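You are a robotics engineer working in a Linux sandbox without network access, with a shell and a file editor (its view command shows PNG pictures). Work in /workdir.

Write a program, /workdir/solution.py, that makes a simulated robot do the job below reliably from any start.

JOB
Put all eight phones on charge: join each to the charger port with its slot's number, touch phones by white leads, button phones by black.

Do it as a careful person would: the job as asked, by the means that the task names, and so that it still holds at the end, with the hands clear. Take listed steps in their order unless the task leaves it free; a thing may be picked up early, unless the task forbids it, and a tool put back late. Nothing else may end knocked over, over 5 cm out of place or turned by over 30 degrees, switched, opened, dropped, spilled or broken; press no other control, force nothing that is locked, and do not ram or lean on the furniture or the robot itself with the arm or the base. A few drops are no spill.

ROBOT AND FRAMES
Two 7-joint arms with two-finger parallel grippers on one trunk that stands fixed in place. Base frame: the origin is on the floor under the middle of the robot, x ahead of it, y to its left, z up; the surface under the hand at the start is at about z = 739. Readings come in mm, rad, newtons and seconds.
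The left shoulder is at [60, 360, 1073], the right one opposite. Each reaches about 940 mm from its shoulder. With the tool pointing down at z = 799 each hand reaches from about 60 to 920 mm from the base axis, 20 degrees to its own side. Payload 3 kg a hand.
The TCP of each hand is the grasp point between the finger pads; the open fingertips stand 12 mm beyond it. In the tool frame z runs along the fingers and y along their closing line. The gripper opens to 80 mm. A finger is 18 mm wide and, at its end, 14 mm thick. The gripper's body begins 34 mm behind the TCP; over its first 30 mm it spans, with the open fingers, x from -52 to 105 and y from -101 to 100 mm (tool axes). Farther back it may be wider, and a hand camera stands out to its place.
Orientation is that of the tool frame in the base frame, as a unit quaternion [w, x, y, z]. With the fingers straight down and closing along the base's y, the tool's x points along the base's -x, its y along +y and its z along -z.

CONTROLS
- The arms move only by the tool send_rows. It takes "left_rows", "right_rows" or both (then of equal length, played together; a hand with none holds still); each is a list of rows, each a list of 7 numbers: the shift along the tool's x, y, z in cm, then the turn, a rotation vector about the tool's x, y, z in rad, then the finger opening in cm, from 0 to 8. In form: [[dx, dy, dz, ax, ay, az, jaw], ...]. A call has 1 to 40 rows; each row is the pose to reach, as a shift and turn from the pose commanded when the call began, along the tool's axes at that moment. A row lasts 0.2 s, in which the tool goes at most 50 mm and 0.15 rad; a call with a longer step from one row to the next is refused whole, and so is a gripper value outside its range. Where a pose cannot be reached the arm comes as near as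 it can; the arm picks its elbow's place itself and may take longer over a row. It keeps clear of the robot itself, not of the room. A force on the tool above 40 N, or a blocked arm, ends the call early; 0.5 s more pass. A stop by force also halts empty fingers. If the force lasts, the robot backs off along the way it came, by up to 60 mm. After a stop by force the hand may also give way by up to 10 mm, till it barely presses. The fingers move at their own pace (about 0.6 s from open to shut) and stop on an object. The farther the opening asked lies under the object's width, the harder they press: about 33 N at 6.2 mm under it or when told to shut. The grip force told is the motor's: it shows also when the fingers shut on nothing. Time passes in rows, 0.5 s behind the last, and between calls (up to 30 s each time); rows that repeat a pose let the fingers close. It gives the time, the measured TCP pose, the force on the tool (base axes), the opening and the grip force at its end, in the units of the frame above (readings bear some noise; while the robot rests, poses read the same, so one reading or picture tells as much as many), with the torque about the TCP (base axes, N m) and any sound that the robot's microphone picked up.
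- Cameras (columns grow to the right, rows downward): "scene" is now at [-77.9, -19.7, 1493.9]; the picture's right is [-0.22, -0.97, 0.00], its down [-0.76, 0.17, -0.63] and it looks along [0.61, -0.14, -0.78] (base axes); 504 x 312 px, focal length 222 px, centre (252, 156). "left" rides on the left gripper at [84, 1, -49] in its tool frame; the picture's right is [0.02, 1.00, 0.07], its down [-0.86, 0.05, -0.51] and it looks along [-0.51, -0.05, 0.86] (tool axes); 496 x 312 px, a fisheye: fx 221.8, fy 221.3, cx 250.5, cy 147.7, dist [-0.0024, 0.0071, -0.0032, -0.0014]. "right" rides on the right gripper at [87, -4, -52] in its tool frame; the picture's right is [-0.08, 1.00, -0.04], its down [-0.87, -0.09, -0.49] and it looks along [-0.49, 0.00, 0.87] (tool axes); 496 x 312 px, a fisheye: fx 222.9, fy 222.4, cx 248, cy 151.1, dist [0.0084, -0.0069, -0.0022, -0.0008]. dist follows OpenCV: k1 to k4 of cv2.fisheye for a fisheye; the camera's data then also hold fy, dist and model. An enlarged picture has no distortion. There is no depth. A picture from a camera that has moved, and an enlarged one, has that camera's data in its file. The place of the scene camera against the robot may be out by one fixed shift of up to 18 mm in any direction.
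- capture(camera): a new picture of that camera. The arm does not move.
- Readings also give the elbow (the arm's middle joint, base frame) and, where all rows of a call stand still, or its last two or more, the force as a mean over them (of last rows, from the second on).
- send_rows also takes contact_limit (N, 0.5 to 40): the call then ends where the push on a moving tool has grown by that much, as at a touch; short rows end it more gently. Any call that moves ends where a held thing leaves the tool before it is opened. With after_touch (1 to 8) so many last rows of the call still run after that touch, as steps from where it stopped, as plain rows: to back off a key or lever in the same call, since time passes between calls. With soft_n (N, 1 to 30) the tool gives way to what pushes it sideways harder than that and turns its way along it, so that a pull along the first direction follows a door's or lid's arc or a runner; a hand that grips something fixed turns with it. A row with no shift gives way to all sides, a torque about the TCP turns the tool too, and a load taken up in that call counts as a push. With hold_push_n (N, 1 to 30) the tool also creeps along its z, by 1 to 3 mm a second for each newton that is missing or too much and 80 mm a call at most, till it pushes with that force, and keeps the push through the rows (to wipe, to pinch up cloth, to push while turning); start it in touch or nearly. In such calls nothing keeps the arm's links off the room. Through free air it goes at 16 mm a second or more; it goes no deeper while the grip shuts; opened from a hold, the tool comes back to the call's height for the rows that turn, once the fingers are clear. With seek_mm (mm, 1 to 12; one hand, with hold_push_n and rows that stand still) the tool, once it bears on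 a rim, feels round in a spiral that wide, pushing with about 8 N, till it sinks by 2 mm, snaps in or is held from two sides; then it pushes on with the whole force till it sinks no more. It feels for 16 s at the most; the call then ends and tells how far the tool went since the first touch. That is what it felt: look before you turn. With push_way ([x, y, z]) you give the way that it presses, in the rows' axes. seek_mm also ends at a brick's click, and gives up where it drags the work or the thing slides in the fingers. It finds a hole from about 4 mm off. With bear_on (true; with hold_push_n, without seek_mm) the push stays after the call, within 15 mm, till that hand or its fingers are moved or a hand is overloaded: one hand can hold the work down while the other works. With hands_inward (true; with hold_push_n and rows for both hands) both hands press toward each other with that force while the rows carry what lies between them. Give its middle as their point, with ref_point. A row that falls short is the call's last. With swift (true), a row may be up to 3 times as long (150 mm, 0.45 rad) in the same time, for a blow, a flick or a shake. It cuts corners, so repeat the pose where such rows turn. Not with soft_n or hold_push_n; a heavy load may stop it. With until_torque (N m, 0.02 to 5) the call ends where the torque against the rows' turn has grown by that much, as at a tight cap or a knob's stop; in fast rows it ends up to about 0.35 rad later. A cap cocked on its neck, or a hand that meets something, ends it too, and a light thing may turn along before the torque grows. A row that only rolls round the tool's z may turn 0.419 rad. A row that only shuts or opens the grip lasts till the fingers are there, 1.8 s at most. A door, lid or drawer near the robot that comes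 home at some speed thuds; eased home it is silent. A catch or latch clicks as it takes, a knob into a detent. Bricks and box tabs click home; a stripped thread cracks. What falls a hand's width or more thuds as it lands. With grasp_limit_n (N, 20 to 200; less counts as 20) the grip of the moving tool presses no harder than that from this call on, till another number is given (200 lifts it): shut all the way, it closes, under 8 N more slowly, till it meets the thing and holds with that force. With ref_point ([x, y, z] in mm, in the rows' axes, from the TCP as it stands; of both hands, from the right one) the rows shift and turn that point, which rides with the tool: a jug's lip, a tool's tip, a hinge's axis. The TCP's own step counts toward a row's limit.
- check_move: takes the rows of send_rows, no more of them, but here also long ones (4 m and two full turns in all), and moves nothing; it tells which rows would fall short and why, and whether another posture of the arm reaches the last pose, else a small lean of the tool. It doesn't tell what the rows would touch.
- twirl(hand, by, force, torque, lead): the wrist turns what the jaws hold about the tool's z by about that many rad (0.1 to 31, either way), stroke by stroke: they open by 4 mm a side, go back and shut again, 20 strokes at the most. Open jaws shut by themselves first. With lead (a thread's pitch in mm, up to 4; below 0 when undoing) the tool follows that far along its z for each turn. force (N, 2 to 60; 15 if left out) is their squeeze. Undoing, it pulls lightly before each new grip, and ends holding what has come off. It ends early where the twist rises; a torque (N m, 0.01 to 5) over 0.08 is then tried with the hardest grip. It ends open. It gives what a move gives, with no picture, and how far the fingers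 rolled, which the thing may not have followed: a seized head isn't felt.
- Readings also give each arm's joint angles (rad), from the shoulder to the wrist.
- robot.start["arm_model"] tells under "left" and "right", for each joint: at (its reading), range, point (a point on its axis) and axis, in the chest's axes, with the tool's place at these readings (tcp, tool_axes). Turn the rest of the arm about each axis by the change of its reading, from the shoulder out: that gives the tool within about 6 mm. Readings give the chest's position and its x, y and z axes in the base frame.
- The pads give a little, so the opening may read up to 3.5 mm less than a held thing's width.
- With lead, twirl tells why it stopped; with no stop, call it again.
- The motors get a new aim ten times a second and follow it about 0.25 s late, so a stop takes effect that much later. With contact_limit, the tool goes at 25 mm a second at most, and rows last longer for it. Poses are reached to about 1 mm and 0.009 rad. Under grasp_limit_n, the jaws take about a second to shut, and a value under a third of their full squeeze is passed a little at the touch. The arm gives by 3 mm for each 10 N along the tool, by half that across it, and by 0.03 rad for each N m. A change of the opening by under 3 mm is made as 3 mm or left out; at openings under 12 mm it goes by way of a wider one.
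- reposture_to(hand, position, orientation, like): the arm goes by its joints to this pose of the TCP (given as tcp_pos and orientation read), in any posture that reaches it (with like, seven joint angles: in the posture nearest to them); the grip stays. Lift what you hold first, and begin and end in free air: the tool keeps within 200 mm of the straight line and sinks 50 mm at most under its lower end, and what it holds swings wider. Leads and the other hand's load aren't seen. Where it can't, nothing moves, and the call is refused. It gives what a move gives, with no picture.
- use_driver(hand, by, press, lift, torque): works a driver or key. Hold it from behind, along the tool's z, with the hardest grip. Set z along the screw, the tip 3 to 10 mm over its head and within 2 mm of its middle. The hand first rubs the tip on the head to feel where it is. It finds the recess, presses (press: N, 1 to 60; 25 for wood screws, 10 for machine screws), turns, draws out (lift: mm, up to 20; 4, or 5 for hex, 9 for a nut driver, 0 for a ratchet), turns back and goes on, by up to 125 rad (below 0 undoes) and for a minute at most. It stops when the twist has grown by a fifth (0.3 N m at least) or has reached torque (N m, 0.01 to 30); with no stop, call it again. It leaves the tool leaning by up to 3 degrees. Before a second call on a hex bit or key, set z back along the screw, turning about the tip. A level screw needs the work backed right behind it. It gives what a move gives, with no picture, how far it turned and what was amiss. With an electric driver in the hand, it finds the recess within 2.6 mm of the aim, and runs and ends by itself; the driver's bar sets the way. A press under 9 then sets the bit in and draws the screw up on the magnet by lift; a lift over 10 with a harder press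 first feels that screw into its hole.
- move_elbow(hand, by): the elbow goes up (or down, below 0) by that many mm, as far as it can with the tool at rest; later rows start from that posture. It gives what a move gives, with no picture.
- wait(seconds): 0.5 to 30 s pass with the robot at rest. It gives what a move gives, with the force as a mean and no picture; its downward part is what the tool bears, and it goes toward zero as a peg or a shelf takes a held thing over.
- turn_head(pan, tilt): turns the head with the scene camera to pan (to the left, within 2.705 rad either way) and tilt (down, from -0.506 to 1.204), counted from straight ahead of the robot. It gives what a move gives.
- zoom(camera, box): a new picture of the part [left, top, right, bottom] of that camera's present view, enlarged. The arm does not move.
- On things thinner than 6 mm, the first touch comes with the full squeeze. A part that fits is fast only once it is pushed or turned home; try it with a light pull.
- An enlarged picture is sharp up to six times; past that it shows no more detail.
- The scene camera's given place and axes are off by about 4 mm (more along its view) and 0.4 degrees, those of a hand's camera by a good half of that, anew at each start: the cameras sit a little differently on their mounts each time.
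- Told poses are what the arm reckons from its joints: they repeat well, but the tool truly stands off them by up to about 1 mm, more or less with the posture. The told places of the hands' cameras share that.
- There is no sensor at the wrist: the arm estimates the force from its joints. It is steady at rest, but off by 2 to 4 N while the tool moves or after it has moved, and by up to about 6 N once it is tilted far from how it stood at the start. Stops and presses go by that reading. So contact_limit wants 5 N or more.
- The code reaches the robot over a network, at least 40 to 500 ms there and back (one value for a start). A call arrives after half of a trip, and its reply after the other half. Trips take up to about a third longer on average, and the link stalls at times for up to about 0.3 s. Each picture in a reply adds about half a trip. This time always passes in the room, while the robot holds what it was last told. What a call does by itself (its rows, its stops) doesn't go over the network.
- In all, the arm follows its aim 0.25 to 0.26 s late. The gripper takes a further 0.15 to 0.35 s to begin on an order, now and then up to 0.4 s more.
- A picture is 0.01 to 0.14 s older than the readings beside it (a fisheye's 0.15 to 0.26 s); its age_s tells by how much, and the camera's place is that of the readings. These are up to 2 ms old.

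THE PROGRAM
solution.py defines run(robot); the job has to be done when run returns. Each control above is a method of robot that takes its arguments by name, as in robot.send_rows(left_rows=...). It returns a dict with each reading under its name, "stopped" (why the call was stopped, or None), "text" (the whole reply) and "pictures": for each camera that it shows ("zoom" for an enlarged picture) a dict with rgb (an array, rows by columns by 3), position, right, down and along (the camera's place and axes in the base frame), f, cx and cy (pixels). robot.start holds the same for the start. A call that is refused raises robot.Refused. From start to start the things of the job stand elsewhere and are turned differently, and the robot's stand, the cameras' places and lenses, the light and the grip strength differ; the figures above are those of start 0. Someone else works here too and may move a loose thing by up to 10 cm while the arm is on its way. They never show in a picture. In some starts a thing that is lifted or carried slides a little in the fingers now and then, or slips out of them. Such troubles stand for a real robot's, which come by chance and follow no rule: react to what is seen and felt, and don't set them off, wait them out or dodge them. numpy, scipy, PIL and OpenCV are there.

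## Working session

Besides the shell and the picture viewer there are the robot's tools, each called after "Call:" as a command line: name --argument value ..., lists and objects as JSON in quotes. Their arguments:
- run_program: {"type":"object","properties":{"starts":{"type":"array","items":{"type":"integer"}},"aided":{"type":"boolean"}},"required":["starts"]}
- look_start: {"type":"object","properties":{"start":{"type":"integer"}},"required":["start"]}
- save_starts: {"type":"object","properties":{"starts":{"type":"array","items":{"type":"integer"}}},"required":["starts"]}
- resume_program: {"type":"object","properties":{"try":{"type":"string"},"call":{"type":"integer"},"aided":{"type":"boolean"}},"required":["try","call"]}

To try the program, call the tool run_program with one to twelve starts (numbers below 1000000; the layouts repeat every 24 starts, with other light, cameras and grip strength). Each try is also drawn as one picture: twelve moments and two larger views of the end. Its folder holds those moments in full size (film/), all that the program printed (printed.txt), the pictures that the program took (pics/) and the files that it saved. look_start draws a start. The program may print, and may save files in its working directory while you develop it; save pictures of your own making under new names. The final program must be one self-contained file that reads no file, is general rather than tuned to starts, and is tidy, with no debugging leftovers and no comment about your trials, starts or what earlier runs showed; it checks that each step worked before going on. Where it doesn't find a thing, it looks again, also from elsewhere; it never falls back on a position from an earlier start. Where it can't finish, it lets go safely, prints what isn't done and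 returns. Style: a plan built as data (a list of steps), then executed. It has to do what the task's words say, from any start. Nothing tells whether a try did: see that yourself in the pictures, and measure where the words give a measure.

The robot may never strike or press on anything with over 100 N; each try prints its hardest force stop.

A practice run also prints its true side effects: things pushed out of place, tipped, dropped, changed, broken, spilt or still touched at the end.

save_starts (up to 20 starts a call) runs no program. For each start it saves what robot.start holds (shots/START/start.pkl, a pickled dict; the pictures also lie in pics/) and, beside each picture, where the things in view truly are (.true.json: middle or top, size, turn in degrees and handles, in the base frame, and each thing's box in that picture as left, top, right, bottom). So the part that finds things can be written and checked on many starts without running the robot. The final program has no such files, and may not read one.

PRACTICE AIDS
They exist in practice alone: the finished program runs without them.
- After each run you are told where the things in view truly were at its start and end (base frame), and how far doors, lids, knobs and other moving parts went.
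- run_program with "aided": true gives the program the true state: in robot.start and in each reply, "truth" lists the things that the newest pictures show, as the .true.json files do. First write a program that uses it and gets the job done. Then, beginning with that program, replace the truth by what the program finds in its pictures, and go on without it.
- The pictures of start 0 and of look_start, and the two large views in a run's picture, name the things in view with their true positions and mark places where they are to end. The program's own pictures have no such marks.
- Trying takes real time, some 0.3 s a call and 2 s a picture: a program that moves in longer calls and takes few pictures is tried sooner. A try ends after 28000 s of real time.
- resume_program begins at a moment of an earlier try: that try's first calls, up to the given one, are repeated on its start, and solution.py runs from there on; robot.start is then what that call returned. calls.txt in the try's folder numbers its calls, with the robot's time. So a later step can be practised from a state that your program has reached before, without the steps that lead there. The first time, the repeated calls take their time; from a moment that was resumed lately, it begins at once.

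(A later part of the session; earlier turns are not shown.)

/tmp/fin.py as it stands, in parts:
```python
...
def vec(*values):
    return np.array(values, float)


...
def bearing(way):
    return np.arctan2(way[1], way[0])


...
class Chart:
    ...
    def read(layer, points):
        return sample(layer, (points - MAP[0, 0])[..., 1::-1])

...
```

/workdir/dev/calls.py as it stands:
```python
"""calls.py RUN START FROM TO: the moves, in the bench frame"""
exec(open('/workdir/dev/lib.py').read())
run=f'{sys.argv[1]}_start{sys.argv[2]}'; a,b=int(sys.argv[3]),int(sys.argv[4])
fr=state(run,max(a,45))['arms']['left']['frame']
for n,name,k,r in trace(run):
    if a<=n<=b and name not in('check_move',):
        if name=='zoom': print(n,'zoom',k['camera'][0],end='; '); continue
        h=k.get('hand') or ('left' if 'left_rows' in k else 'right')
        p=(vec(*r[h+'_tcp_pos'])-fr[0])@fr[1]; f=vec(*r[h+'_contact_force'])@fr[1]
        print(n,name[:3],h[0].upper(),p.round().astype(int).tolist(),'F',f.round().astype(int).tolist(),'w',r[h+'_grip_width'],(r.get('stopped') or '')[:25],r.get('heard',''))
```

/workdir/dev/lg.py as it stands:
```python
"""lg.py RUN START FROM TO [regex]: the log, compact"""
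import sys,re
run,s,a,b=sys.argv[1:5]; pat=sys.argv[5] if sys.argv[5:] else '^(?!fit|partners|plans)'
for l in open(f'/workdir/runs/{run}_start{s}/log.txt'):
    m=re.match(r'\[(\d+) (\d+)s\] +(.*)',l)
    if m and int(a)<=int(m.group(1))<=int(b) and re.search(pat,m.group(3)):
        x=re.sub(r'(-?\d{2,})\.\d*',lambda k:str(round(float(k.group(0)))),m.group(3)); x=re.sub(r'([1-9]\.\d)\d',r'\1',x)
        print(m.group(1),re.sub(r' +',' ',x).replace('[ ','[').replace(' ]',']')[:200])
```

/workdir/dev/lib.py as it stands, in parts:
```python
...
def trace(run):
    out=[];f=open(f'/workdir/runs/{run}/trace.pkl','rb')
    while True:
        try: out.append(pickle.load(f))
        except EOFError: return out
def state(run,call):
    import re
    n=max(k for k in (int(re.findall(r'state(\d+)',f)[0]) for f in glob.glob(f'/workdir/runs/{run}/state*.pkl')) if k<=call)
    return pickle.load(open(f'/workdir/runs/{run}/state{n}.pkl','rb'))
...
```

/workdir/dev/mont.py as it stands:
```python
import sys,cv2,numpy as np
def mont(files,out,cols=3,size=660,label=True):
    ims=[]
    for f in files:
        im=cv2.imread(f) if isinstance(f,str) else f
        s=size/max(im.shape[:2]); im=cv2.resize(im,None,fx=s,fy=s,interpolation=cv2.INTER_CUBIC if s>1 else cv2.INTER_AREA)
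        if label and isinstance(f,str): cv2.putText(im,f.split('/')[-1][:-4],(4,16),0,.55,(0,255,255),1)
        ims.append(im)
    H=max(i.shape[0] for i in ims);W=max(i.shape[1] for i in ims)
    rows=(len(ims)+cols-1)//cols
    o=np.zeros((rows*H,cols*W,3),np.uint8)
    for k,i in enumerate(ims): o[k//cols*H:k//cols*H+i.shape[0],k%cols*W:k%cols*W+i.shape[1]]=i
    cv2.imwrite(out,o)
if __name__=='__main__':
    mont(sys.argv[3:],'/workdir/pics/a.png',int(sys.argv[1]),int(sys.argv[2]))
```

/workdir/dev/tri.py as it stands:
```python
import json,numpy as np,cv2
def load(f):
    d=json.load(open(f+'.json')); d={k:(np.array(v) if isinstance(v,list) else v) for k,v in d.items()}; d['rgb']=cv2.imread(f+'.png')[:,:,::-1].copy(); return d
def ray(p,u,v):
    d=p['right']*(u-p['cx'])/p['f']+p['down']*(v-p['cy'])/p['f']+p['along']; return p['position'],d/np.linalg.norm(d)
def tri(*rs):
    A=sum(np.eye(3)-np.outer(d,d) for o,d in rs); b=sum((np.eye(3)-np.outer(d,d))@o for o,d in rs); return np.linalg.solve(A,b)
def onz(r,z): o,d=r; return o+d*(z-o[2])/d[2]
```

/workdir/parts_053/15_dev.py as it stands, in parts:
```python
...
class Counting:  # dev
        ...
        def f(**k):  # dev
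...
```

```bash
cd /workdir && cat dev/lib.py | head -80; python dev/calls.py 053 96 1563 1576 | cut -c1-220; echo; python dev/lg.py 053 104 1380 1440 'reach|closed|STOP|HEARD|SETB|plugs' | cut -c1-170;  python dev/lg.py 053 104 1640 1800 'reach|closed|STOP|HEARD|SETB|plugs|CROSS' | cut -c1-200; python dev/lg.py 053 104 1915 1970 'reach|closed|STOP|HEARD|SETB|plugs' | cut -c1-170
```

```text
import glob,sys,json,os,time,pickle
for _f in sorted(glob.glob('/workdir/parts/*.py')): exec(compile(open(_f).read(),_f,'exec'))
sys.path.insert(0,'/workdir/dev')
from tri import load
from mont import mont
np.set_printoptions(precision=2,suppress=True,linewidth=170)
def save(img,name='a'): cv2.imwrite(f'/workdir/pics/{name}.png',np.clip(img,0,255).astype(np.uint8)[:,:,::-1])
def tile(ims,cols):
    H=max(i.shape[0] for i in ims);W=max(i.shape[1] for i in ims);rows=-(-len(ims)//cols)
    o=np.zeros((rows*(H+2),cols*(W+2),3),np.float32)
    for k,i in enumerate(ims): o[k//cols*(H+2):k//cols*(H+2)+i.shape[0],k%cols*(W+2):k%cols*(W+2)+i.shape[1]]=i
    return o
def picof(run,call):
    calls=[l.split() for l in open(f'{run}/calls.txt')]
    z=[int(c[0]) for c in calls if len(c)>3 and c[3]=='zoom']
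    files=sorted(glob.glob(f'{run}/pics/*_zoom.png'),key=lambda f:int(os.path.basename(f).split('_')[0]))
    z=z[len(z)-len(files):]
    return load(files[z.index(call)][:-4])
def px(p,s=1): return (int(round((519-p[1])*s)),int(round((329-p[0])*s)))
def draw(chart,plugs=(),lines=(),layer=None):
    im=np.ascontiguousarray(np.clip((chart.image if layer is None else np.dstack([layer]*3))[::-1,::-1],0,255).astype(np.uint8))
    for l in lines:
        for p in l: cv2.circle(im,px(p),1,(0,255,255),-1)
    for p in plugs:
        c=(255,0,0) if p.kind is CHARGER_PLUG else (0,255,0)
        cv2.line(im,px(p.at(-24)),px(p.at(0)),c,1);cv2.circle(im,px(p.at(p.kind.pin)),2,c,-1)
        cv2.putText(im,f'{p.likeness:.2f}',px(p.place+vec(12,20,0)),0,.4,c,1)
    return im
def charts(s,r='012'):
    run=f'runs/{r}_start{s}';d=pickle.load(open(run+'/frames.pkl','rb'))
    return {n:Chart([View(picof(run,k),d[n][0],d[n][1]) for k in d[n][2]]) for n in d}
KINDS={16:CHARGER_PLUG,12:PHONE_PLUGS['white'],10:PHONE_PLUGS['black'],9.5:PHONE_PLUGS['black'],12.4:PHONE_PLUGS['white']}
def asview(d):
    v=View.__new__(View); v.__dict__.update(d); v.blurred={}; v.keen=d.get("keen",False); return v
def overlay(v,edges,s=1,col=(0,255,0)):
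    im=cv2.resize(np.ascontiguousarray(v.picture['rgb']),None,fx=s,fy=s,interpolation=cv2.INTER_CUBIC)
    for a,b in (v.pixels(edges)+.5)*s-.5: cv2.line(im,tuple(int(x*16) for x in a),tuple(int(x*16) for x in b),col,1,cv2.LINE_AA,4)
    return im
def fits(run):
    for f in sorted(glob.glob(run+'/fit*.pkl'),key=lambda f:int(f.split('fit')[-1][:-4])):
        d,w,pose=pickle.load(open(f,'rb'))[:3]; yield asview(d),KINDS[w],pose
class Mock:
    class Refused(Exception): pass
    def __init__(s,n):
        s.start=pickle.load(open(f'/workdir/shots/{n}/start.pkl','rb')); s.state=dict(s.start); s.n=0
        s.link={h:Linkage(s.start['arm_model'][h],vec(*s.start['chest position']),BASE) for h in ('left','right')}
    def put(s,h,q):
        p,T=[a[0] for a in s.link[h].forward(np.array(q)[None])[:2]]
        s.state=dict(s.state,**{h+'_joint angles':list(q),h+'_tcp_pos':p,h+'_orientation':np.roll(Rotation.from_matrix(T).as_quat(),1)},stopped=None,text=''); s.n+=1; return s.state
    def reposture_to(s,hand,position,orientation,like): return s.put(hand,like)
    def send_rows(s,**k):
        h='left' if 'left_rows' in k else 'right'; q=np.array(s.state[h+'_joint angles'])[None]; p,T=[a[0] for a in s.link[h].forward(q)[:2]]; ok=True
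        for r in np.array(k[h+'_rows']): q,g=s.link[h].inverse(q,p+T@r[:3]*10,T@turn(r[3:6]),5); ok&=g[0]
        r=s.put(h,q[0]); r['text']='' if ok else 'out of reach'; return r
def mock(n):
    r=Mock(n); L,R=Arm(r,'left'),Arm(r,'right'); L.other,R.other=R,L
    d=pickle.load(open(f'/workdir/runs/012_start{n}/frames.pkl','rb'))
    for a in (L,R): a.set_frame(d[a.name][0]); a.swing(PARKED)
    return L,R
def trace(run):
    out=[];f=open(f'/workdir/runs/{run}/trace.pkl','rb')
    while True:
        try: out.append(pickle.load(f))
        except EOFError: return out
def state(run,call):
    import re
    n=max(k for k in (int(re.findall(r'state(\d+)',f)[0]) for f in glob.glob(f'/workdir/runs/{run}/state*.pkl')) if k<=call)
    return pickle.load(open(f'/workdir/runs/{run}/state{n}.pkl','rb'))
def mock_at(run,call):
    st=state(run,call); r=Mock.__new__(Mock); r.start=st['start']
    for p in r.start['pictures'].values(): p['rgb']=np.zeros(p['rgb'],np.uint8)
    r.n=0; r.link={h:Linkage(r.start['arm_model'][h],vec(*r.start['chest position']),BASE) for h in ('left','right')}
    r.state=[t[3] for t in trace(run) if t[0]<=call and 'left_tcp_pos' in t[3]][-1]
    job=Job(r); job.__dict__.update(st['job'])
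    for a in job.arms: a.__dict__.update(st['arms'][a.name]); a.reply=r.state; a.set_frame(a.frame)
    return job
Mock.check_move=lambda s,**k: {'text':'all'}
KINDS[12.5]=PHONE_PLUGS['white']
def plug_over(v,kind,pose,s=1):
    e=plug_edges(kind,((v.place-pose[0])@pose[1])[None])[0]@pose[1].T+pose[0]; return overlay(v,e,s)
1563 sen R [-138, -417, 12] F [-2, 1, 1] w 24.5 stopped in row 18 (right  
1564 sen R [-138, -418, 13] F [0, 2, 0] w 24.5  
1565 sen R [-138, -418, 13] F [0, 2, 0] w 15.1  
1566 sen R [-138, -418, 112] F [-1, 0, -1] w 15.1  
1567 rep R [-138, -418, 112] F [1, 0, -1] w 15.1  
1568 rep R [-115, -417, 216] F [0, 0, 0] w 15.1  
1569 rep R [-93, -417, 320] F [-1, 1, -1] w 15.1  
1570 rep R [-73, -418, 390] F [0, 2, 0] w 0.0 stopped (right hand): the thud
1571 sen R [-74, -418, 388] F [-1, 0, -1] w 0.0  
1572 sen R [-74, -418, 388] F [-2, 0, -1] w 20.0  
1573 sen R [-74, -418, 403] F [-2, 1, -1] w 20.0  
1574 sen R [-74, -418, 403] F [-2, 1, -1] w 79.7  
1575 sen R [-74, -418, 403] F [-2, 1, -1] w 79.7  
1576 rep R [-41, -435, 437] F [-1, 0, 0] w 79.7  

1392 plugs [(12, -56, 301, 67, 33, 0.92)]
1399 plugs [(12, -57, 300, 70, 27, 0.95)]
1404 reach right white 12 [-60 291 7.8] 67 hold 11 0 0 to [-50 226 12]
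1415 closed right None 13 30 [0.21 0.8 1.6]
1420 STOPPED reposture_to stopped (right hand): the held thing left the tool; the commanded pose is now the measured one
1420 HEARD reposture_to thud, thud, thud
1420 SETBACK the hand was stopped with the lead
1433 plugs []
1647 plugs []
1656 plugs [(16, 222, -118, 126, -13, 0.96), (12, 255, -92, 125, -59, 0.97)]
1659 reach right white 16 [270 -250 5.5] 180 hold 214 0 -0.45 to [-2.3 -400 15]
1679 plugs []
1688 plugs [(16, 115, -314, 44, 31, 0.94), (12, 168, -323, 52, 15, 0.96)]
1690 reach right white 16 [108 -322 7.0] 44 hold 11 0 0 to [-85 199 12]
1701 closed right None 15 30 [-0.98 2.3 0.4]
1732 plugs [(16, -79, 215, 73, 8, 0.98), (12, -82, -42, -36, -17, 0.96)]
1735 reach left white 16 [-78 217 4.3] 73 hold -2.0 0 -0.10 to [-98 94 452]
1746 closed left 16 15 30 [-0.89 0.71 1.9]
1747 STOPPED send_rows stopped in row 5 (left hand): the held thing left the tool; the commanded pose is now the measured one
1747 SETBACK the hand was stopped with the lead
1761 plugs [(16, -68, 218, 62, 2, 0.99), (12, -81, -41, -34, -18, 0.96)]
1764 reach left white 16 [-67 219 4.2] 62 hold -2.0 0 -0.10 to [-98 94 452]
1775 closed left 16 15 30 [-1. 0.21 1.5]
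1791 closed right 16 15 30 [0.91 0.79 0.9]
1928 plugs []
1935 plugs []
1943 plugs []
1952 plugs []
1960 plugs []
1967 plugs []
1967 SETBACK no white lead could be laid ready
```

```bash
cd /workdir && cat parts/50_arm.py
```

```text
# ---------------------------------------------------------------- moving an arm

BASE = (np.zeros(3), np.eye(3))
PARKED = vec(-0.75, -0.45, 0, 2.25, 0, 1.35, 0)


def rest_of_robot(own, other, frame):
    """What one arm keeps out of: trunk, head, the arms' bases and the parked other arm."""
    origin, axes = frame
    trunk = [(-150, 0, z, 35) for z in range(800, 1500, 60)] + [(-105, 0, 1490, 70)]
    balls = [ball((vec(*place) - origin) @ axes, radius) for *place, radius in trunk]
    balls += [ball(linkage.points[0] - drop * EZ, 105) for linkage in (own, other) for drop in range(0, 321, 80)]
    tcp, _, points, joint_axes = other.forward(PARKED[None])
    links = other.link_centres(points, joint_axes)[0]
    balls += [ball(shoulder + 60 * EZ, 165) for shoulder in links[:2]] + [ball(tcp[0] + 70 * EZ, 170)]
    return balls + [ball(centre, radius + 45) for centre, radius in zip(links, Linkage.LINK_RADII)]


def distinct(postures, costs, apart, most):
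    """Indices of the cheapest postures that differ from each other."""
    kept, open_costs = [], costs.copy()
    while len(kept) < most and np.isfinite(open_costs).any():
        kept.append(open_costs.argmin())
        open_costs[np.abs(postures - postures[kept[-1]]).max(1) < apart] = np.inf
    return kept


@dataclass
class Way:
    """A hand's poses: an exact path in to where it takes hold, then free air, then an exact path."""
    opening: list
    through: list
    ending: list
    lifts: bool = True   # or else it stays on the bench, and its ending is all of it


class Arm:
    """One arm with its camera, commanded in its own estimate of the bench frame."""

    def __init__(self, robot, name):
        self.robot, self.name = robot, name
        self.side = 1 if name == "left" else -1
        self.other = None
        self.reply = robot.start
        self.jaw = 80.0
        self.heard = ""
        self.mount_error = np.zeros(6)
        self.sight_errors = [0 * EZ], [0 * EZ]   # how far off the camera has seen sockets, and ports
        self.random = np.random.default_rng(0)
        self.set_frame(BASE)
        self.lens = robot.start["pictures"][name]
        camera = View(self.lens, BASE)
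        self.lens_place = (camera.place - self.position) @ self.tool
        self.lens_axes = self.tool.T @ camera.axes

    def set_frame(self, frame):
        start = self.robot.start
        chest = vec(*start["chest position"])
        self.frame = frame
        self.linkage = Linkage(start["arm_model"][self.name], chest, frame)
        self.position, self.tool = self.measured()
        other = Linkage(start["arm_model"]["right" if self.side > 0 else "left"], chest, frame)
        self.body = rest_of_robot(self.linkage, other, frame)

    def reading(self, what):
        return np.array(self.reply[f"{self.name}_{what}"], float)

    def measured(self):
        origin, axes = self.frame
        tool = Rotation.from_quat(np.roll(self.reading("orientation"), -1)).as_matrix()
        return (self.reading("tcp_pos") - origin) @ axes, axes.T @ tool

    @property
    def joints(self):
        return self.reading("joint angles")

    @property
    def opening(self):
        return float(self.reading("grip_width"))

    @property
    def force(self):
        return self.reading("contact_force") @ self.frame[1]

    @property
    def camera_place(self):
        return self.position + self.tool @ self.lens_place

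    def look(self, point, radius):
        """An enlarged view of the surroundings of a point."""
        seen = ((point - self.position) @ self.tool - self.lens_place) @ self.lens_axes
        off_axis = np.arctan2(np.hypot(*seen[:2]), seen[2])
        pixel = vec(self.lens["cx"], self.lens["cy"]) + self.lens["f"] * off_axis * unit(seen[:2])
        half = self.lens["f"] * np.arctan(radius / np.linalg.norm(seen))
        size = vec(*self.lens["rgb"].shape[1::-1])
        box = np.r_[np.clip(pixel - half, 0, size - 30), np.clip(pixel + half, 30, size)]
        reply = self.robot.zoom(camera=self.name, box=[int(round(v)) for v in box])
        return View(reply["pictures"]["zoom"], self.frame, self.mount_error)

    def rows(self, poses):
        rows, twist = [], np.zeros(3)
        for place, tool in poses:
            least = rotvec_of(self.tool.T @ tool)
            twist = min(least, least - 2 * np.pi * unit(least), key=lambda way: np.linalg.norm(way - twist))
            rows.append([*(place - self.position) @ self.tool / 10, *twist, self.jaw / 10])
        return {f"{self.name}_rows": np.array(rows).tolist()}

    def follow(self, poses, pace=20.0, jaw=None, rest=0, **options):
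        """Go straight from pose to pose, at so many mm a row; False if stopped on the way."""
        self.jaw = self.jaw if jaw is None else jaw
        track = in_steps([(self.position, self.tool), *poses], pace, 0.11)[1:]
        track += track[-1:] * rest
        for first in range(0, len(track), 24):
            part = track[first:first + 24]
            self.reply = self.robot.send_rows(**self.rows(part), **options)
            self.heard += self.reply.get("heard", "")
            if self.reply["stopped"] or "out of reach" in self.reply["text"]:
                if not self.reply["stopped"]: note("SHORT", self.reply["text"][:200], self.joints)  # dev
                self.position, self.tool = self.measured()
                return False
            self.position, self.tool = part[-1]
        return True

    def glide(self, *places, **options):
        return self.follow([(place, self.tool) for place in places or [self.position]], **options)

    def swing(self, q):
        """Go by the joints to a posture; False if refused or stopped."""
        position, tool = self.linkage.pose(q)
        origin, axes = self.frame
        quaternion = np.roll(Rotation.from_matrix(axes @ tool).as_quat(), 1)
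        try:
            self.reply = self.robot.reposture_to(
                hand=self.name, position=(origin + axes @ position).tolist(),
                orientation=quaternion.tolist(), like=q.tolist())
        except self.robot.Refused:
            note("  from", self.name, self.joints, "to", q, position)  # dev
            self.reply = {**self.reply, "stopped": None}
            return False
        self.heard += self.reply.get("heard", "")
        self.position, self.tool = self.measured() if self.reply["stopped"] else (position, tool)
        return not self.reply["stopped"]

    def spheres(self, q):
        tcp, tool, points, axes = self.linkage.forward(q)
        centres = np.concatenate([self.linkage.link_centres(points, axes), placed(HAND, tcp, tool)], 1)
        return centres, np.r_[Linkage.LINK_RADII, HAND[:, 3]]

    def bulk(self):
        """The arm as it stands, as obstacles for the other one."""
        centres, radii = self.spheres(self.joints[None])
        balls = [ball(centre, radius + 8) for centre, radius in zip(centres[0], radii) if radius > 15]
        gripper = [vec(0, y, -70) for y in (-72, -24, 24, 72)] + [vec(0, 0, -25)]
        return balls + [ball(self.position + self.tool @ place, 40) for place in gripper]

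    def rooms(self, q, obstacles):
        """The gaps of each posture to the bench, to each obstacle and to the robot with its other arm parked."""
        centres, radii = self.spheres(q)
        links = np.arange(len(radii)) < len(Linkage.LINK_RADII)
        padded = radii + 10 * links
        rooms = [(centres[..., 2] - padded).min(1) + 3, *gaps(centres, padded, obstacles),
                 gap(centres[:, links], radii[links], [OVER_PHONES])]
        centres, radii = centres[:, radii > 15], radii[radii > 15]
        from_shoulder = np.linalg.norm(centres[:, None, 8:] - centres[:, :2, None], axis=-1)
        rooms += [(from_shoulder - radii[8:]).min((1, 2)) - 93, gap(centres[:, 4:], radii[4:], self.body)]
        return np.column_stack(rooms)

    def room(self, q, obstacles):
        return self.rooms(q, obstacles).min(1)

    def strains(self, q, track, obstacles=FIXTURES, least_room=0):
        """How hard rows along the track would be from each posture; endless if they would fail."""
        worst = np.zeros(len(q))
        for pose in track if len(q) else ():
            was, (q, good) = q, self.linkage.inverse(q, *pose, 6)
            good &= (np.abs(q - was).max(1) < 0.7) & (self.room(q, obstacles) > least_room)
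            worst = np.maximum(worst, np.where(good, self.linkage.strain(q), np.inf))
            if np.isinf(worst).all():
                break
        return worst

    def postures(self, poses, obstacles=FIXTURES):
        """Postures at the first pose from which rows lead on through the rest, the handiest first."""
        linkage, track = self.linkage, in_steps(poses, 40, 0.25)
        if min(hand_gap(pose, obstacles) for pose in track) <= 0:
            return np.zeros((0, 7))
        seeds = np.vstack([self.joints, self.joints + self.random.normal(0, 0.7, (24, 7)),
                           self.random.uniform(linkage.low, linkage.high, (70, 7))]).clip(linkage.low, linkage.high)
        q = np.vstack([q[good] for q, good in (linkage.inverse(seeds, *track[0], 35, ease) for ease in (0, 0.1))])
        costs = 8 * self.strains(q, track, obstacles) + np.linalg.norm(q - self.joints, axis=1)
        return q[distinct(q, costs, 0.25, 20)]

    def plans(self, way, last=None):
        """Chains of postures from where the way's opening begins to where its ending does, and their costs."""
        linkage = self.linkage
        if not len(self.postures(way.opening[-1:])):
            return np.zeros((0, 1, 7)), vec()
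        last = self.postures(way.ending) if last is None else last[None]
        chains, costs = last[:, None], self.strains(last, in_steps(way.ending, 40, 0.25), least_room=-6)
        stations = in_steps([way.opening[0], *way.through, way.ending[0]], 125, 0.55)[:-1]
        for index, (place, tool) in list(enumerate(stations))[::-1]:
            if not len(chains):
                break
            parents = np.arange(240) % len(chains)
            wild = self.random.uniform(0, 1, (2, 240, 1)) * (np.arange(240) >= len(chains))[:, None]
            chains, costs = chains[parents], costs[parents]
            jitter = wild[0] * self.random.normal(0, 0.5, (240, 7))
            tilts = wild[1] * self.random.normal(0, 0.25 * (index > 0), (240, 3))
            q, good = linkage.inverse(chains[:, 0] + jitter, place, turn(tilts) @ tool, 11)
            step = np.abs(q - chains[:, 0]).max(1)
            room = np.minimum(self.room(q, FIXTURES), self.room((q + chains[:, 0]) / 2, FIXTURES))
            tolls = (0.05 * (linkage.strain(q) + step ** 2) + 0.3 * np.linalg.norm(tilts, axis=1)
                     + 0.002 * (25 - room).clip(0))
            costs = np.where(good & (step < 0.9) & (room > 0), costs + tolls, np.inf)
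            kept = distinct(q, costs, 0.3, 40)
            chains, costs = np.concatenate([q[kept, None], chains[kept]], 1), costs[kept]
        costs = costs + self.strains(chains[:, 0], in_steps(way.opening, 40, 0.25))
        kept = distinct(chains[:, 0], costs, 0.1, 30)
        return chains[kept], costs[kept]

    def onward(self, through, ending):
        """A chain of postures from here through free air to where the ending begins; empty if there is none."""
        chains, _ = self.plans(Way(ending, through[::-1], [(self.position, self.tool)]), self.joints)
        return list(chains[0][-2::-1]) if len(chains) else []

    def route(self, goal, obstacles, margin):
        """A few postures that lead to the goal, found on a roadmap of raised postures between.

        The obstacles begin with the fixtures, which always get a wide berth.
        """
        linkage, random = self.linkage, self.random
        ends = np.array([self.joints, goal])
        tips, end_rooms = linkage.forward(ends)[0], self.rooms(ends, obstacles)
        margins = np.where(np.arange(end_rooms.shape[1]) <= len(FIXTURES), 16 + margin / 2, margin)
        share = random.uniform(-0.3, 1.3, (70, 1)).clip(0, 1)
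        wild = random.uniform(0, 1, (70, 1)) ** 2
        places = tips[0] + share * (tips[1] - tips[0]) + wild * random.normal(0, 100, (70, 3))
        places[:, 2] = random.uniform(places[:, 2].clip(0, 420), 480)
        nodes = ends[0] + share * (ends[1] - ends[0]) + wild * random.normal(0, 0.7, (70, 7))
        nodes = linkage.inverse(nodes.clip(linkage.low, linkage.high), places, None, 16, 0.05)[0]
        nodes = np.vstack([ends, nodes[(self.rooms(nodes, obstacles) > margins).all(1)]])

        def passable(start, end):
            q = np.linspace(start, end, 3 + int(np.abs(end - start).max() / 0.06))
            tcp, tool = linkage.forward(q)[:2]
            needed = (end_rooms - 3 + 0.1 * np.linalg.norm(tcp[:, None] - tips, axis=-1, keepdims=True)).min(1)
            stray = np.linalg.norm(tcp[:, None] - np.linspace(tcp[0], tcp[-1], 20), axis=-1).min(1)
            return (stray.max() < 130 and tool[:, 2, 2].max() < max(0, *tool[[0, -1], 2, 2] + 0.05)
                    and tcp[:, 2].min() > tcp[[0, -1], 2].min() - 30
                    and (self.rooms(q, obstacles) >= np.minimum(needed, margins)).all())

        tolls = 0.25 + 2 * linkage.strain(nodes)
        lengths = np.linalg.norm(nodes[:, None] - nodes, axis=-1) + tolls + tolls[:, None]
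        while True:
            toward_goal = dijkstra(lengths, indices=1, return_predecessors=True)[1]
            way = [0]
            while way[-1] != 1:
                if toward_goal[way[-1]] < 0:
                    return None
                way.append(toward_goal[way[-1]])
            shut = [(i, j) for i, j in zip(way, way[1:]) if not passable(nodes[i], nodes[j])]
            if not shut:
                return nodes[way[1:]]
            for i, j in shut:
                lengths[i, j] = lengths[j, i] = 0

    def edge_over(self, q, obstacles):
        """Go by rows to where a posture has the tool, if that way is free."""
        pose = self.linkage.pose(q)
        passed = [self.joints[None]]
        for step in in_steps([(self.position, self.tool), pose], 20, 0.11):
            passed.append(self.linkage.inverse(passed[-1], *step, 6)[0])
        rooms = self.rooms(np.vstack(passed), obstacles)
        note("edge_over", rooms.min(), passed[-1][0] - q)  # dev
        return (rooms > np.minimum(10, rooms[[0, -1]].min(0) - 3)).all() and self.follow([pose])

    def can_follow(self, poses, least_room=-6):
        poses = [(self.position, self.tool), *poses]
        if np.isinf(self.strains(self.joints[None], in_steps(poses, 40, 0.25), least_room=least_room)[0]):
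            return False
        reply = self.robot.check_move(**self.rows(in_steps(poses, 1000, 0.6)[1:41]))
        if "every row" not in reply["text"]: note("CANNOT", reply["text"])  # dev
        return "fall short" not in reply["text"]

    def travel(self, goals, obstacles=WITH_CORDS):
        """Go through free air to one of the postures."""
        obstacles = obstacles + self.other.bulk()
        for goal in goals[:3]:
            for margin in (20, 20, 12, 5, 0):
                stops = self.route(goal, obstacles, margin)
                if stops is None:
                    note("no route", margin, self.joints, goal)  # dev
                    continue
                if all(self.swing(q) or not self.reply["stopped"] and self.edge_over(q, obstacles) for q in stops):
                    return True
                if self.reply["stopped"]:
                    raise Setback(f"the {self.name} arm met something on its way")
                if margin < 20:
                    break
        return False

    def park(self):
        for obstacles in (WITH_CORDS, WITH_CORDS, FIXTURES, FIXTURES):
            if np.abs(self.joints - PARKED).max() < 0.2 or self.travel([PARKED] * 2, obstacles):
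                return
            note("NOPARK", self.name, self.position)  # dev
            self.glide(self.position + vec(-15, 15 * self.side, 50), pace=5, contact_limit=10)
        raise Setback(f"the {self.name} arm finds no way back")

    def set_out(self, way, chains, costs):
        """Go to the beginning of a way; returns the chain of postures that leads on from there, if any."""
        costs = costs + np.linalg.norm(chains[:, 0] - self.joints, axis=1) / 10
        for chain in chains[distinct(chains[:, 0], costs, 0.4, 3)]:
            if self.travel(chain[:1]) and self.can_follow(way.opening[1:]):
                return list(chain)
        return []


def best_plans(choices):
    """Of some arms with a way each, those that have plans, with these; an easy one ends the search."""
    found = []
    for arm, way in choices:
        chains, costs = arm.plans(way)
        note("plans", arm.name, costs[:3])  # dev
        if len(costs):
            found.append((arm, way, chains, costs))
            if costs[0] < 0.4 + 0.1 * len(found):
                break
    return sorted(found, key=lambda plan: plan[3][0])


def begin(arm, way):
    """Go to the beginning of a way; returns the chain of postures that leads on from there."""
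    for plan in best_plans([(arm, way)] * 3):
        chain = arm.set_out(*plan[1:])
        if chain:
            return chain
    raise Setback(f"the {arm.name} hand finds no way for the plug")
```

```bash
cd /workdir && cat parts/65_chart.py
```

```text
# ---------------------------------------------------------------- finding the leads

MAP = grid(np.arange(-230, 330), np.arange(-520, 520), [4])[:, :, 0]
OVER_LANE, OVER_SIDE, OVER_BACK = vec(0, 215, 390), vec(110, 230, 390), vec(185, 90, 410)


def hidden(points, eye, boxes):
    """Which points have one of the boxes between them and the eye."""
    result = np.zeros(points.shape[:-1], bool)
    for row in boxes:
        ends = [(row[:3] + way * (row[3:6] + 2) - points) / (eye - points + 1e-6) for way in (-1, 1)]
        result |= np.minimum(*ends).max(-1).clip(0) < np.maximum(*ends).min(-1)
    return result


def plug_pattern(kind, on_edge):
    """Points on and around a lying plug, and how much of each it covers."""
    width, pin_width = (kind.thick + 1, kind.pin_thick + 1) if on_edge else (kind.width, kind.pin_width)
    points = grid(np.arange(-46, 23), span(14, 1), [0]).reshape(-1, 3)
    x, y = points[:, 0], np.abs(points[:, 1])
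    half = np.select([x > kind.pin, x > 0, x >= -BODY, x >= -BODY - SLEEVE],
                     [-9, pin_width / 2, width / 2 + 0.3, 2.8], 1.7)
    cover = cv2.GaussianBlur(np.clip(half - y + 0.5, 0, 1).reshape(69, 29), (0, 0), 0.9).ravel()
    near = (x < kind.pin + 8) & (y < np.where(x < -BODY - SLEEVE, 7, width / 2 + 5))
    return points[near], cover[near]


class Chart:
    """The bench from above, a pixel to the mm, with the leads that stand out from it."""

    def __init__(self, views):
        image, total = np.zeros(MAP.shape), np.zeros(MAP.shape[:2])
        for view in views:
            pixels = view.pixels(MAP)
            weight = np.clip(np.minimum(pixels, view.size - 1 - pixels).min(-1) / 30, 0, 1)
            weight *= (view.focal / 500) ** 4
            image += view.at_pixels(pixels, 0.7) * weight[..., None]
            total += weight
        eye = views[0].place
        self.side = int(np.sign(eye[1]))
        screens = [*CHARGER, RACK, *PHONES + ball((BODY + SLEEVE) * EZ, 0), MAINS_CORD]
        self.seen = (total > 0) & ~hidden(MAP, eye, screens)
        self.seen &= MAP[..., 1] * self.side > np.where(MAP[..., 0] < -30, -110, -40)
        self.bench = self.seen & ((MAP[..., :2] > BENCH_TOP[0]) & (MAP[..., :2] < BENCH_TOP[1])).all(-1)
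        self.image = image / (total[..., None] + 1e-9)
        red, green, blue = np.moveaxis(np.log(self.image + 8), -1, 0)
        self.bright = self.standing_out((green + blue) / 2)
        self.dark = self.standing_out(-red)
        self.grey = self.standing_out(blue - red)
        self.cords = {"white": self.bright.clip(0, 1),
                      "black": np.sqrt(self.dark.clip(0) * (self.grey + 0.03).clip(0))}
        covered = (self.bright > 0.45) | (self.grey * (self.dark.clip(0) + 0.3) > 0.08)
        self.clutter = np.float32(covered & self.bench)
        self.chargers, self.ends, self.traced = [], [], {}

    def standing_out(self, layer):
        """A layer less the bare bench around each point."""
        usual = np.median(layer[self.bench])
        coded = np.where(self.bench, np.clip(128 + 110 * (layer - usual), 0, 255),
                         255 * (MAP.sum(-1) % 2))
        ground = (cv2.medianBlur(coded.astype(np.uint8), 51) - 127.5) / 110 + usual
        return ((layer - ground) * self.seen).astype(np.float32)

    @staticmethod
    def read(layer, points):
        return sample(layer, (points - MAP[0, 0])[..., 1::-1])

    def plug_near(self, spot, kind, colour, on_edge):
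        """The plug of that kind which matches best around a spot."""
        layer = self.bright if colour == "white" else self.grey
        points, cover = plug_pattern(kind, on_edge)
        points = points + BODY / 2 * EX
        yaw = 0.0
        for shifts, turns, stride in ((grid(span(21, 3), span(2, 2), [0]), span(180, 10), 3),
                                      (grid(span(2, 1), span(1.5, 0.75), [0]), span(8, 2), 1)):
            shifts, yaws = shifts.reshape(-1, 3), yaw + np.radians(turns)
            across = np.swapaxes(turn(yaws[:, None] * EZ), 1, 2)
            values = self.read(layer, spot + (shifts[:, None] + points[::stride]) @ across[:, None])
            values = values.clip(-0.05)
            likeness = (unit(values - values.mean(-1, keepdims=True))
                        @ unit(cover[::stride] - cover[::stride].mean()))
            i, j = np.unravel_index(likeness.argmax(), likeness.shape)
            spot, yaw = spot + shifts[j] @ across[i], yaws[i]
        place = vec(*spot[:2], kind.thick / 2) + BODY / 2 * heading(yaw)
        return Plug(kind, colour, place, yaw, likeness[i, j])

    def likely_plugs(self, colour):
        """What looks like loose plugs of one colour."""
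        layer, faintest = (self.bright, 0.4) if colour == "white" else (self.grey, 0.1)
        disc = cv2.getStructuringElement(cv2.MORPH_ELLIPSE, (7, 7))
        thick = cv2.GaussianBlur(cv2.morphologyEx(layer * self.bench, cv2.MORPH_OPEN, disc), (0, 0), 6)
        peaks = (thick == cv2.dilate(thick, np.ones((9, 9)))) & (thick > faintest / 2)
        found = [self.plug_near(spot, kind, colour, on_edge)
                 for spot in MAP[peaks][np.argsort(-thick[peaks])[:40]]
                 for kind in (CHARGER_PLUG, PHONE_PLUGS[colour]) for on_edge in (False, True)]
        kept = []
        for plug in sorted(found, key=lambda plug: -plug.likeness):
            tail = plug.at(np.arange(-45, -10)[:, None])
            is_white = np.median(self.read(self.bright, tail)) > 0.45
            apart = [np.linalg.norm(plug.at(-BODY / 2) - other.at(-BODY / 2)) for other in kept]
            whole = self.read(np.float32(self.seen), plug.at(vec(3, -12, -27)[:, None])).min() > 0.5
            if plug.likeness > 0.72 and whole and is_white == (colour == "white") and min(apart, default=99) > 10:
                kept.append(plug)
        return kept

    def trace(self, plug, end=None):
        """The cord from a plug on, in steps of 4 mm, and how plainly it shows (up to an end plug)."""
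        layer, in_sight = self.cords[plug.colour], np.float32(self.bench)
        full = np.median(self.read(layer, plug.at(-BODY - SLEEVE - np.arange(8)[:, None]))) + 1e-3
        tracks, angles, scores = plug.at(-BODY - SLEEVE)[None, None], vec(plug.yaw + np.pi), vec(0)
        bends, last_bends, arrivals = span(0.45, 0.05), vec(0), []
        for step in range(1, int(CORD / 4) + 5):
            tried = angles[:, None] + bends
            points, aside = tracks[:, -1:] + 4 * heading(tried), 4 * heading(tried + np.pi / 2)
            on, left, right = (np.minimum(self.read(layer, points + way * aside) / full, 1.1)
                               for way in (0, 1, -1))
            gain = np.where(self.read(in_sight, points) > 0.5, on - 0.4 * np.minimum(left, right), 0.55)
            totals = scores[:, None] + gain - 2 * bends ** 2 - 12 * (bends - last_bends[:, None]) ** 2
            if end:
                to_go = np.linalg.norm(points - end.at(-BODY - SLEEVE), axis=-1)
                totals -= 0.3 * (to_go - max(CORD + 8 - 4 * step, 5)).clip(0)
            order = np.argsort(-totals, axis=None)[:4000]
            cells = np.rint(np.dstack([points[..., :2] / 2.5, tried / 0.2])).reshape(-1, 3)[order]
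            order = order[np.sort(np.unique(cells @ (1e6, 1e3, 1), return_index=True)[1])[:700]]
            i, j = np.unravel_index(order, totals.shape)
            tracks = np.concatenate([tracks[i], points[i, j, None]], 1)
            angles, scores, last_bends = tried[i, j], totals[i, j], bends[j]
            if end and abs(4 * step - CORD) < 20:
                there = (to_go[i, j] < 5) & (np.cos(angles - end.yaw) > 0.8)
                arrivals += list(zip(tracks[there], scores[there] / step))
        return max(arrivals, key=lambda arrival: arrival[1], default=(tracks[0], 0.0))

    def cord(self, plug):
        """Points along a plug and its cord, 4 mm apart."""
        if plug not in self.traced:
            self.traced[plug] = np.vstack([plug.at(-np.arange(0, BODY + SLEEVE, 4)[:, None]), self.trace(plug)[0]])
        return self.traced[plug]

    def partner(self, plug):
        """The end that the cord from a charger plug leads to, if it shows."""
        scores = {end: self.trace(plug, end)[1] for end in self.ends}
        note("partners", plug.place[:2].round(), [round(float(t), 2) for t in scores.values()])  # dev
        return max((end for end in scores if scores[end] > 0.7), key=scores.get, default=None)

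    def others(self, plug):
        """Where leads lie, but for the one with this plug."""
        cord, layer = self.cord(plug), self.clutter.copy()
        far_plug = cord[-1] + unit(cord[-1] - cord[-5]) * vec(-12, 24)[:, None]
        for line, width in ((cord, 8), (plug.at(vec(8, -20)[:, None]), 22), (far_plug, 22)):
            cv2.polylines(layer, [np.int32(np.rint(line - MAP[0, 0]))[:, 1::-1].copy()], False, 0, width)
        return layer

    def crossings(self, plug):
        """How far behind a plug's front other leads lie on its lead, or may do so."""
        cord = self.cord(plug)
        line = np.linspace(cord[:-1], cord[1:], 4, False, axis=1).reshape(-1, 3)
        aside = np.cross(EZ, unit(np.gradient(line, axis=0)))
        layer = self.cords[plug.colour]
        alike = self.others(plug) * (layer > 0.5 * np.median(self.read(layer, line)))
        left, right = (self.read(alike, line + way * aside) > 0.5 for way in (7, -7))
        crossed = (left | right) & np.all([np.convolve(side, np.ones(61), "same") > 1 for side in (left, right)], 0)
        if plug.colour == "black":
            section = self.read(self.bright * self.bench, line + span(2, 1)[:, None, None] * aside)
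            crossed |= (section.max(0) > 0.45) & (section.min(0) > 0.2 * np.median(section.min(0)))
        return 4 + np.flatnonzero(crossed[4:int(CORD)])

    def littered(self, centre, yaw, along, across, but=None):
        """How many square mm of leads lie in two strips beside a line, but for the lead with a given plug."""
        points = grid(np.arange(*along), np.r_[np.arange(*across), -np.arange(*across)], [0])
        points = centre + points.reshape(-1, 3) @ turn(EZ * yaw).T
        return int(np.sum(self.read(self.others(but) if but else self.clutter, points) > 0.5))


def survey(arms, side, stand, colour):
    """Chart one side of the bench with its plugs of one colour, by that side's arm if it reaches the stand."""
    pose = stand * (1, side, 1), attitude(side * np.pi / 2, 0.2)
    tiles = [(50, 200, 340), (-75, 90, 165), (-75, 340, 165), (180, 340, 165), (200, 120, 165)]
    for arm in sorted(arms, key=lambda arm: arm.side != side):
        goals = arm.postures([pose], WITH_CORDS)
        if len(goals):
            arm.other.park()
        if arm.travel(goals):
            chart = Chart([arm.look(vec(x, side * y, 0), radius) for x, y, radius in tiles])
            cv2.imwrite(f"chart{'RLL'[side + 1]}{CALLS[0]:04d}.png", chart.image[::-1, ::-1, ::-1].astype(np.uint8))  # dev
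            for likely in chart.likely_plugs(colour)[:6]:
                plug, score = recognise([arm.look(likely.at(-10), 60)], likely, vec(5, 3, 0, 1.57, 0.2, 0.12))
                if plug.likeness + score > 1.25:
                    (chart.chargers if plug.kind is CHARGER_PLUG else chart.ends).append(replace(plug, pitch=0.0))
            note("plugs", [(p.kind.width, *p.place[:2].round().astype(int).tolist(), round(np.degrees(p.yaw)), round(np.degrees(p.roll)), round(float(p.likeness), 2)) for p in chart.chargers + chart.ends])  # dev
            return chart
    return None
```

```bash
cd /workdir && python dev/calls.py 053 104 1414 1426 | cut -c1-160; python dev/lg.py 053 104 1323 1640 'reach|closed|STOP|HEARD|SETB|plugs' | cut -c1-170; cat > /tmp/t.py <<'E'
exec(open('/workdir/dev/lib.py').read())
for run,cs in (('053_start104',(1340,1460)),('053_start96',(1540,1630))):
    fr=state(run,cs[0])['arms']['left']['frame']; print(fr[0], np.degrees(bearing(fr[1][:,0])))
    last={}
    for c,n,k,r in trace(run):
        if cs[0]<=c<=cs[1] and r.get('truth'):
            for t in r['truth']:
                if 'lead' in t['name'] or 'plug' in t['name']:
                    p=(vec(*t['centre'])-fr[0])@fr[1] if 'centre' in t else None
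                    key=(t['name'],tuple((p/8).round()))
                    if key not in last and p[2]<30: last[key]=1; print(c,t['name'],p.round())
E
python /tmp/t.py | cut -c1-150 | head -50
```

```text
1414 sen R [-60, 291, 12] F [0, 0, 1] w 21.3  
1415 sen R [-60, 291, 12] F [0, 1, 2] w 13.2  
1416 sen R [-61, 291, 113] F [0, 1, -1] w 13.2  
1417 rep R [-61, 291, 112] F [0, 0, 0] w 13.2  
1418 rep R [-60, 290, 216] F [0, 1, 1] w 13.2  
1419 rep R [-60, 290, 320] F [0, 1, -1] w 13.2  
1420 rep R [-60, 294, 378] F [-2, 1, 2] w 0.0 stopped (right hand): the thud, thud, thud
1421 sen R [-59, 293, 374] F [-2, 1, 1] w 0.0  
1422 sen R [-59, 293, 374] F [-2, 1, 1] w 20.0  
1423 sen R [-58, 292, 389] F [0, 0, -1] w 20.0  
1424 sen R [-58, 293, 389] F [0, 0, -1] w 80.1  
1425 sen R [-58, 293, 389] F [0, 0, -1] w 80.1  
1426 rep R [1, 21, 457] F [1, 1, 0] w 80.1  
1325 closed left None 17 30 [0.01 1. 1.8]
1351 plugs [(16, -86, 212, -101, -49, 0.82), (12, -62, 323, 32, 31, 0.9)]
1355 reach right white 16 [-101 240 6.8] 107 hold 80 3.8 0 to [-85 270 12]
1361 closed right None 2.0 30 [-0.59 1.1 2.]
1392 plugs [(12, -56, 301, 67, 33, 0.92)]
1399 plugs [(12, -57, 300, 70, 27, 0.95)]
1404 reach right white 12 [-60 291 7.8] 67 hold 11 0 0 to [-50 226 12]
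1415 closed right None 13 30 [0.21 0.8 1.6]
1420 STOPPED reposture_to stopped (right hand): the held thing left the tool; the commanded pose is now the measured one
1420 HEARD reposture_to thud, thud, thud
1420 SETBACK the hand was stopped with the lead
1433 plugs []
1442 plugs [(16, 31, -214, 104, -3, 0.97), (12, 71, -203, 106, 27, 0.95)]
1445 reach right white 16 [34 -225 6.0] 104 hold 11 3.1 -0.25 to [-115 198 14]
1456 closed right None 15 30 [-0.99 1.7 1.4]
1485 plugs [(16, -111, 215, 62, 10, 0.98), (12, -70, -57, -45, -5, 0.97)]
1487 reach left white 16 [-110 216 2.9] 62 hold -2.0 0 -0.10 to [-98 95 453]
1498 closed left 16 15 30 [-0.19 1.1 0.5]
1514 closed right 16 15 30 [0.02 2. 1.9]
1575 plugs [(12, -125, 124, 133, -1, 0.96)]
1577 reach left white 12 [-126 125 6.6] 133 hold -2.0 0 -0.10 to [-99 84 247]
1588 closed left 12 11 30 [-0.4 0.3 0.7]
1601 closed right 12 12 30 [-0.68 2.0 1.2]
[462.99 -41.84 741.13] 0.477891785427573
1340 charging lead [-94. 217.  11.]
1340 charger plug [-84. 224.  11.]
1340 phone plug [-72. 315.   6.]
1340 charging lead [  80. -324.    2.]
1341 charger plug [-83. 224.   9.]
1345 charger plug [  33. -223.    4.]
1345 phone plug [ 263. -100.    3.]
1361 charging lead [-83. 229.  11.]
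1361 charger plug [-71. 245.   9.]
1361 phone plug [-104.  308.    6.]
1362 charger plug [-52. 257.  10.]
1363 charger plug [-45. 261.   9.]
1364 charger plug [-37. 250.   8.]
1376 charger plug [-119.  354.    5.]
1377 charging lead [-147.  307.   10.]
1377 charger plug [-218.  333.  -81.]
1377 phone plug [-36. 254.  18.]
1378 charging lead [-137.  302.  -22.]
1378 charger plug [-199.  338. -118.]
1378 phone plug [ -8. 265.   7.]
1379 charging lead [-140.  301.   -8.]
1379 phone plug [-16. 263.  13.]
1380 charging lead [-165.  288.  -51.]
1380 charger plug [-189.  312. -170.]
1380 phone plug [-61. 289.   6.]
1381 charger plug [-190.  316. -170.]
1394 charging lead [ 281. -211.    4.]
1394 charger plug [ 230. -125.    4.]
1416 charging lead [-150.  273.  -15.]
1416 charger plug [-178.  297. -157.]
1417 charger plug [-174.  286. -154.]
1418 charger plug [-176.  256.  -65.]
1419 charger plug [-187.  246.  -37.]
1420 charging lead [-258.  289. -730.]
1420 charger plug [-159.  269. -711.]
1420 phone plug [-399.  304. -723.]
1421 charging lead [-297.  331. -734.]
1421 charger plug [-169.  332. -732.]
1421 phone plug [-431.  363. -733.]
1436 phone plug [  74. -214.    3.]
1459 phone plug [  74. -211.    9.]
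1460 phone plug [  72. -215.   16.]
[ 455.96 -216.41  741.72] -6.772346723323597
1547 charging lead [-222. -480.    2.]
1547 charger plug [-138. -418.    4.]
1547 phone plug [-107. -461.    4.]
1570 charging lead [ -54. -499.  -54.]
1570 charger plug [-126. -612.    7.]
1571 charging lead [ -47. -506.  -52.]
```

```bash
cd /workdir && cat > /tmp/t.py <<'E'
exec(open('/workdir/dev/lib.py').read())
import re
n=0
for R in ('035','044','047','053'):
  for d in sorted(glob.glob(f'/workdir/runs/{R}_start*'),key=lambda f:int(f.split('start')[-1].split('.')[0])):
    if not os.path.isdir(d): continue
    run=os.path.basename(d); n+=1
    T=trace(run); fr=state(run,100)['arms']['left']['frame']; prev=None
    for c,nm,k,r in T:
        if 'left the tool' in (r.get('stopped') or ''):
            h='left' if '(left' in r['stopped'] else 'right'
            print(run,c,h,((vec(*r[h+'_tcp_pos'])-fr[0])@fr[1]).round(),'held',prev[h+'_grip_width'],'F',prev[h+'_finger_force'],r.get('heard'))
        if 'left_tcp_pos' in r: prev=r
print(n)
E
python /tmp/t.py | cut -c1-150; grep -h "pressed" runs/053_start*/log.txt | awk '{print $4}' | sort -n | tr '\n' ' '; echo; grep -H -E "HOOKED|does not feel" runs/053_start*/log.txt | cut -c1-140
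```

```text
035_start56 2252 left [-114.   42.  213.] held 11.4 F 31.8 thud
035_start62 668 left [-66. 211. 329.] held 16.1 F 0.0 thud
035_start68 175 left [-116.   76.  231.] held 8.5 F 41.3 thud
035_start68 925 left [-75. 182. 424.] held 8.5 F 40.4 thud
044_start73 1009 left [-121.  175.  100.] held 11.5 F 41.5 None
044_start75 1620 left [-117.   51.  224.] held 11.5 F 32.6 thud
044_start75 1652 left [-121.   38.  228.] held 11.8 F 32.9 thud
044_start75 1683 left [-123.   24.  285.] held 7.1 F 33.3 None
047_start86 72 left [-116.  156.  221.] held 15.1 F 37.7 None
047_start91 248 left [-89. 187.  91.] held 15.4 F 23.0 None
053_start96 245 left [-42. 195.  96.] held 15.1 F 37.5 None
053_start96 1570 right [ -73. -418.  390.] held 15.1 F 37.2 thud
053_start96 2073 right [ 1. 76. 77.] held 14.8 F 0.1 None
053_start96 2092 right [ 0. 75. 71.] held 7.6 F 3.1 None
053_start97 1820 right [   0. -104.   76.] held 15.0 F 0.0 None
053_start98 1692 right [  -0. -105.   77.] held 14.5 F 0.0 None
053_start98 1693 right [  -1. -105.   77.] held 11.0 F 0.1 None
053_start98 1704 right [  -0. -105.   76.] held 15.0 F 0.1 None
053_start98 1711 right [   1. -106.   71.] held 7.5 F 2.9 None
053_start99 1575 right [  80. -371.  321.] held 15.1 F 29.2 None
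053_start101 1018 left [-116.  120.  232.] held 11.4 F 43.8 thud
053_start101 3184 right [  0. -45.  76.] held 14.5 F 0.0 None
053_start101 3199 right [  0. -45.  76.] held 15.0 F 0.4 None
053_start103 1663 right [  -0. -106.   77.] held 14.7 F 0.1 None
053_start103 1664 right [  -1. -106.   73.] held 7.8 F 2.9 None
053_start103 1677 right [   1. -106.   72.] held 8.7 F 4.2 None
053_start103 1689 right [   0. -105.   76.] held 15.0 F 0.0 None
053_start104 1420 right [-60. 294. 378.] held 13.2 F 30.6 thud, thud, thud
053_start104 1747 left [-78. 217. 112.] held 15.2 F 29.9 None
053_start107 1122 left [-100.  223.  113.] held 11.8 F 30.9 None
48
-1.08 -0.97 -0.97 -0.88 -0.83 -0.83 -0.82 -0.78 -0.77 -0.73 -0.73 -0.72 -0.72 -0.72 -0.67 -0.67 -0.67 -0.63 -0.63 -0.62 -0.58 -0.58 -0.57 -0.53 -0.52 -0.52 -0.48 -0.48 -0.47 -0.43 -0.38 -0.38 -0.37 -0.36 -0.33 -0.30 -0.27 -0.27 -0.26 -0.26 -0.23 -0.23 -0.20 -0.20 -0.20 -0.20 -0.20 -0.18 -0.18 -0.17 -0.16 -0.16 -0.16 -0.14 -0.13 -0.10 -0.10 -0.10 -0.08 -0.08 -0.07 -0.07 -0.07 -0.06 -0.04 -0.03 -0.03 -0.00 -0.00 -0.00 0.02 0.02 0.04 0.06 0.13 0.14 0.16 0.16 0.17 0.17 0.20 0.20 0.26 0.26 0.44 0.44 0.46 0.50 0.54 0.54 0.54 0.64 0.64 1.22 2.63 3.13 4.33 4.60 7.72 
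runs/053_start101/log.txt:[3193 4646s] setback the plug does not feel home
runs/053_start103/log.txt:[1670 2829s] setback the plug does not feel home
runs/053_start103/log.txt:[1683 2867s] setback the plug does not feel home
runs/053_start104/log.txt:[919 1724s] HOOKED [ 49.98 139.83 241.27] [ 1.39 -0.81 -3.3 ]
runs/053_start107/log.txt:[1942 2917s] HOOKED [-34.73 -68.65  96.68] [-0.19  1.93  0.1 ]
runs/053_start96/log.txt:[2081 3314s] setback the plug does not feel home
runs/053_start98/log.txt:[1699 3063s] setback the plug does not feel home
runs/053_start98/log.txt:[1715 3099s] HOOKED [ -41.49 -100.44  123.51] [-0.28  2.85 -2.6 ]
```

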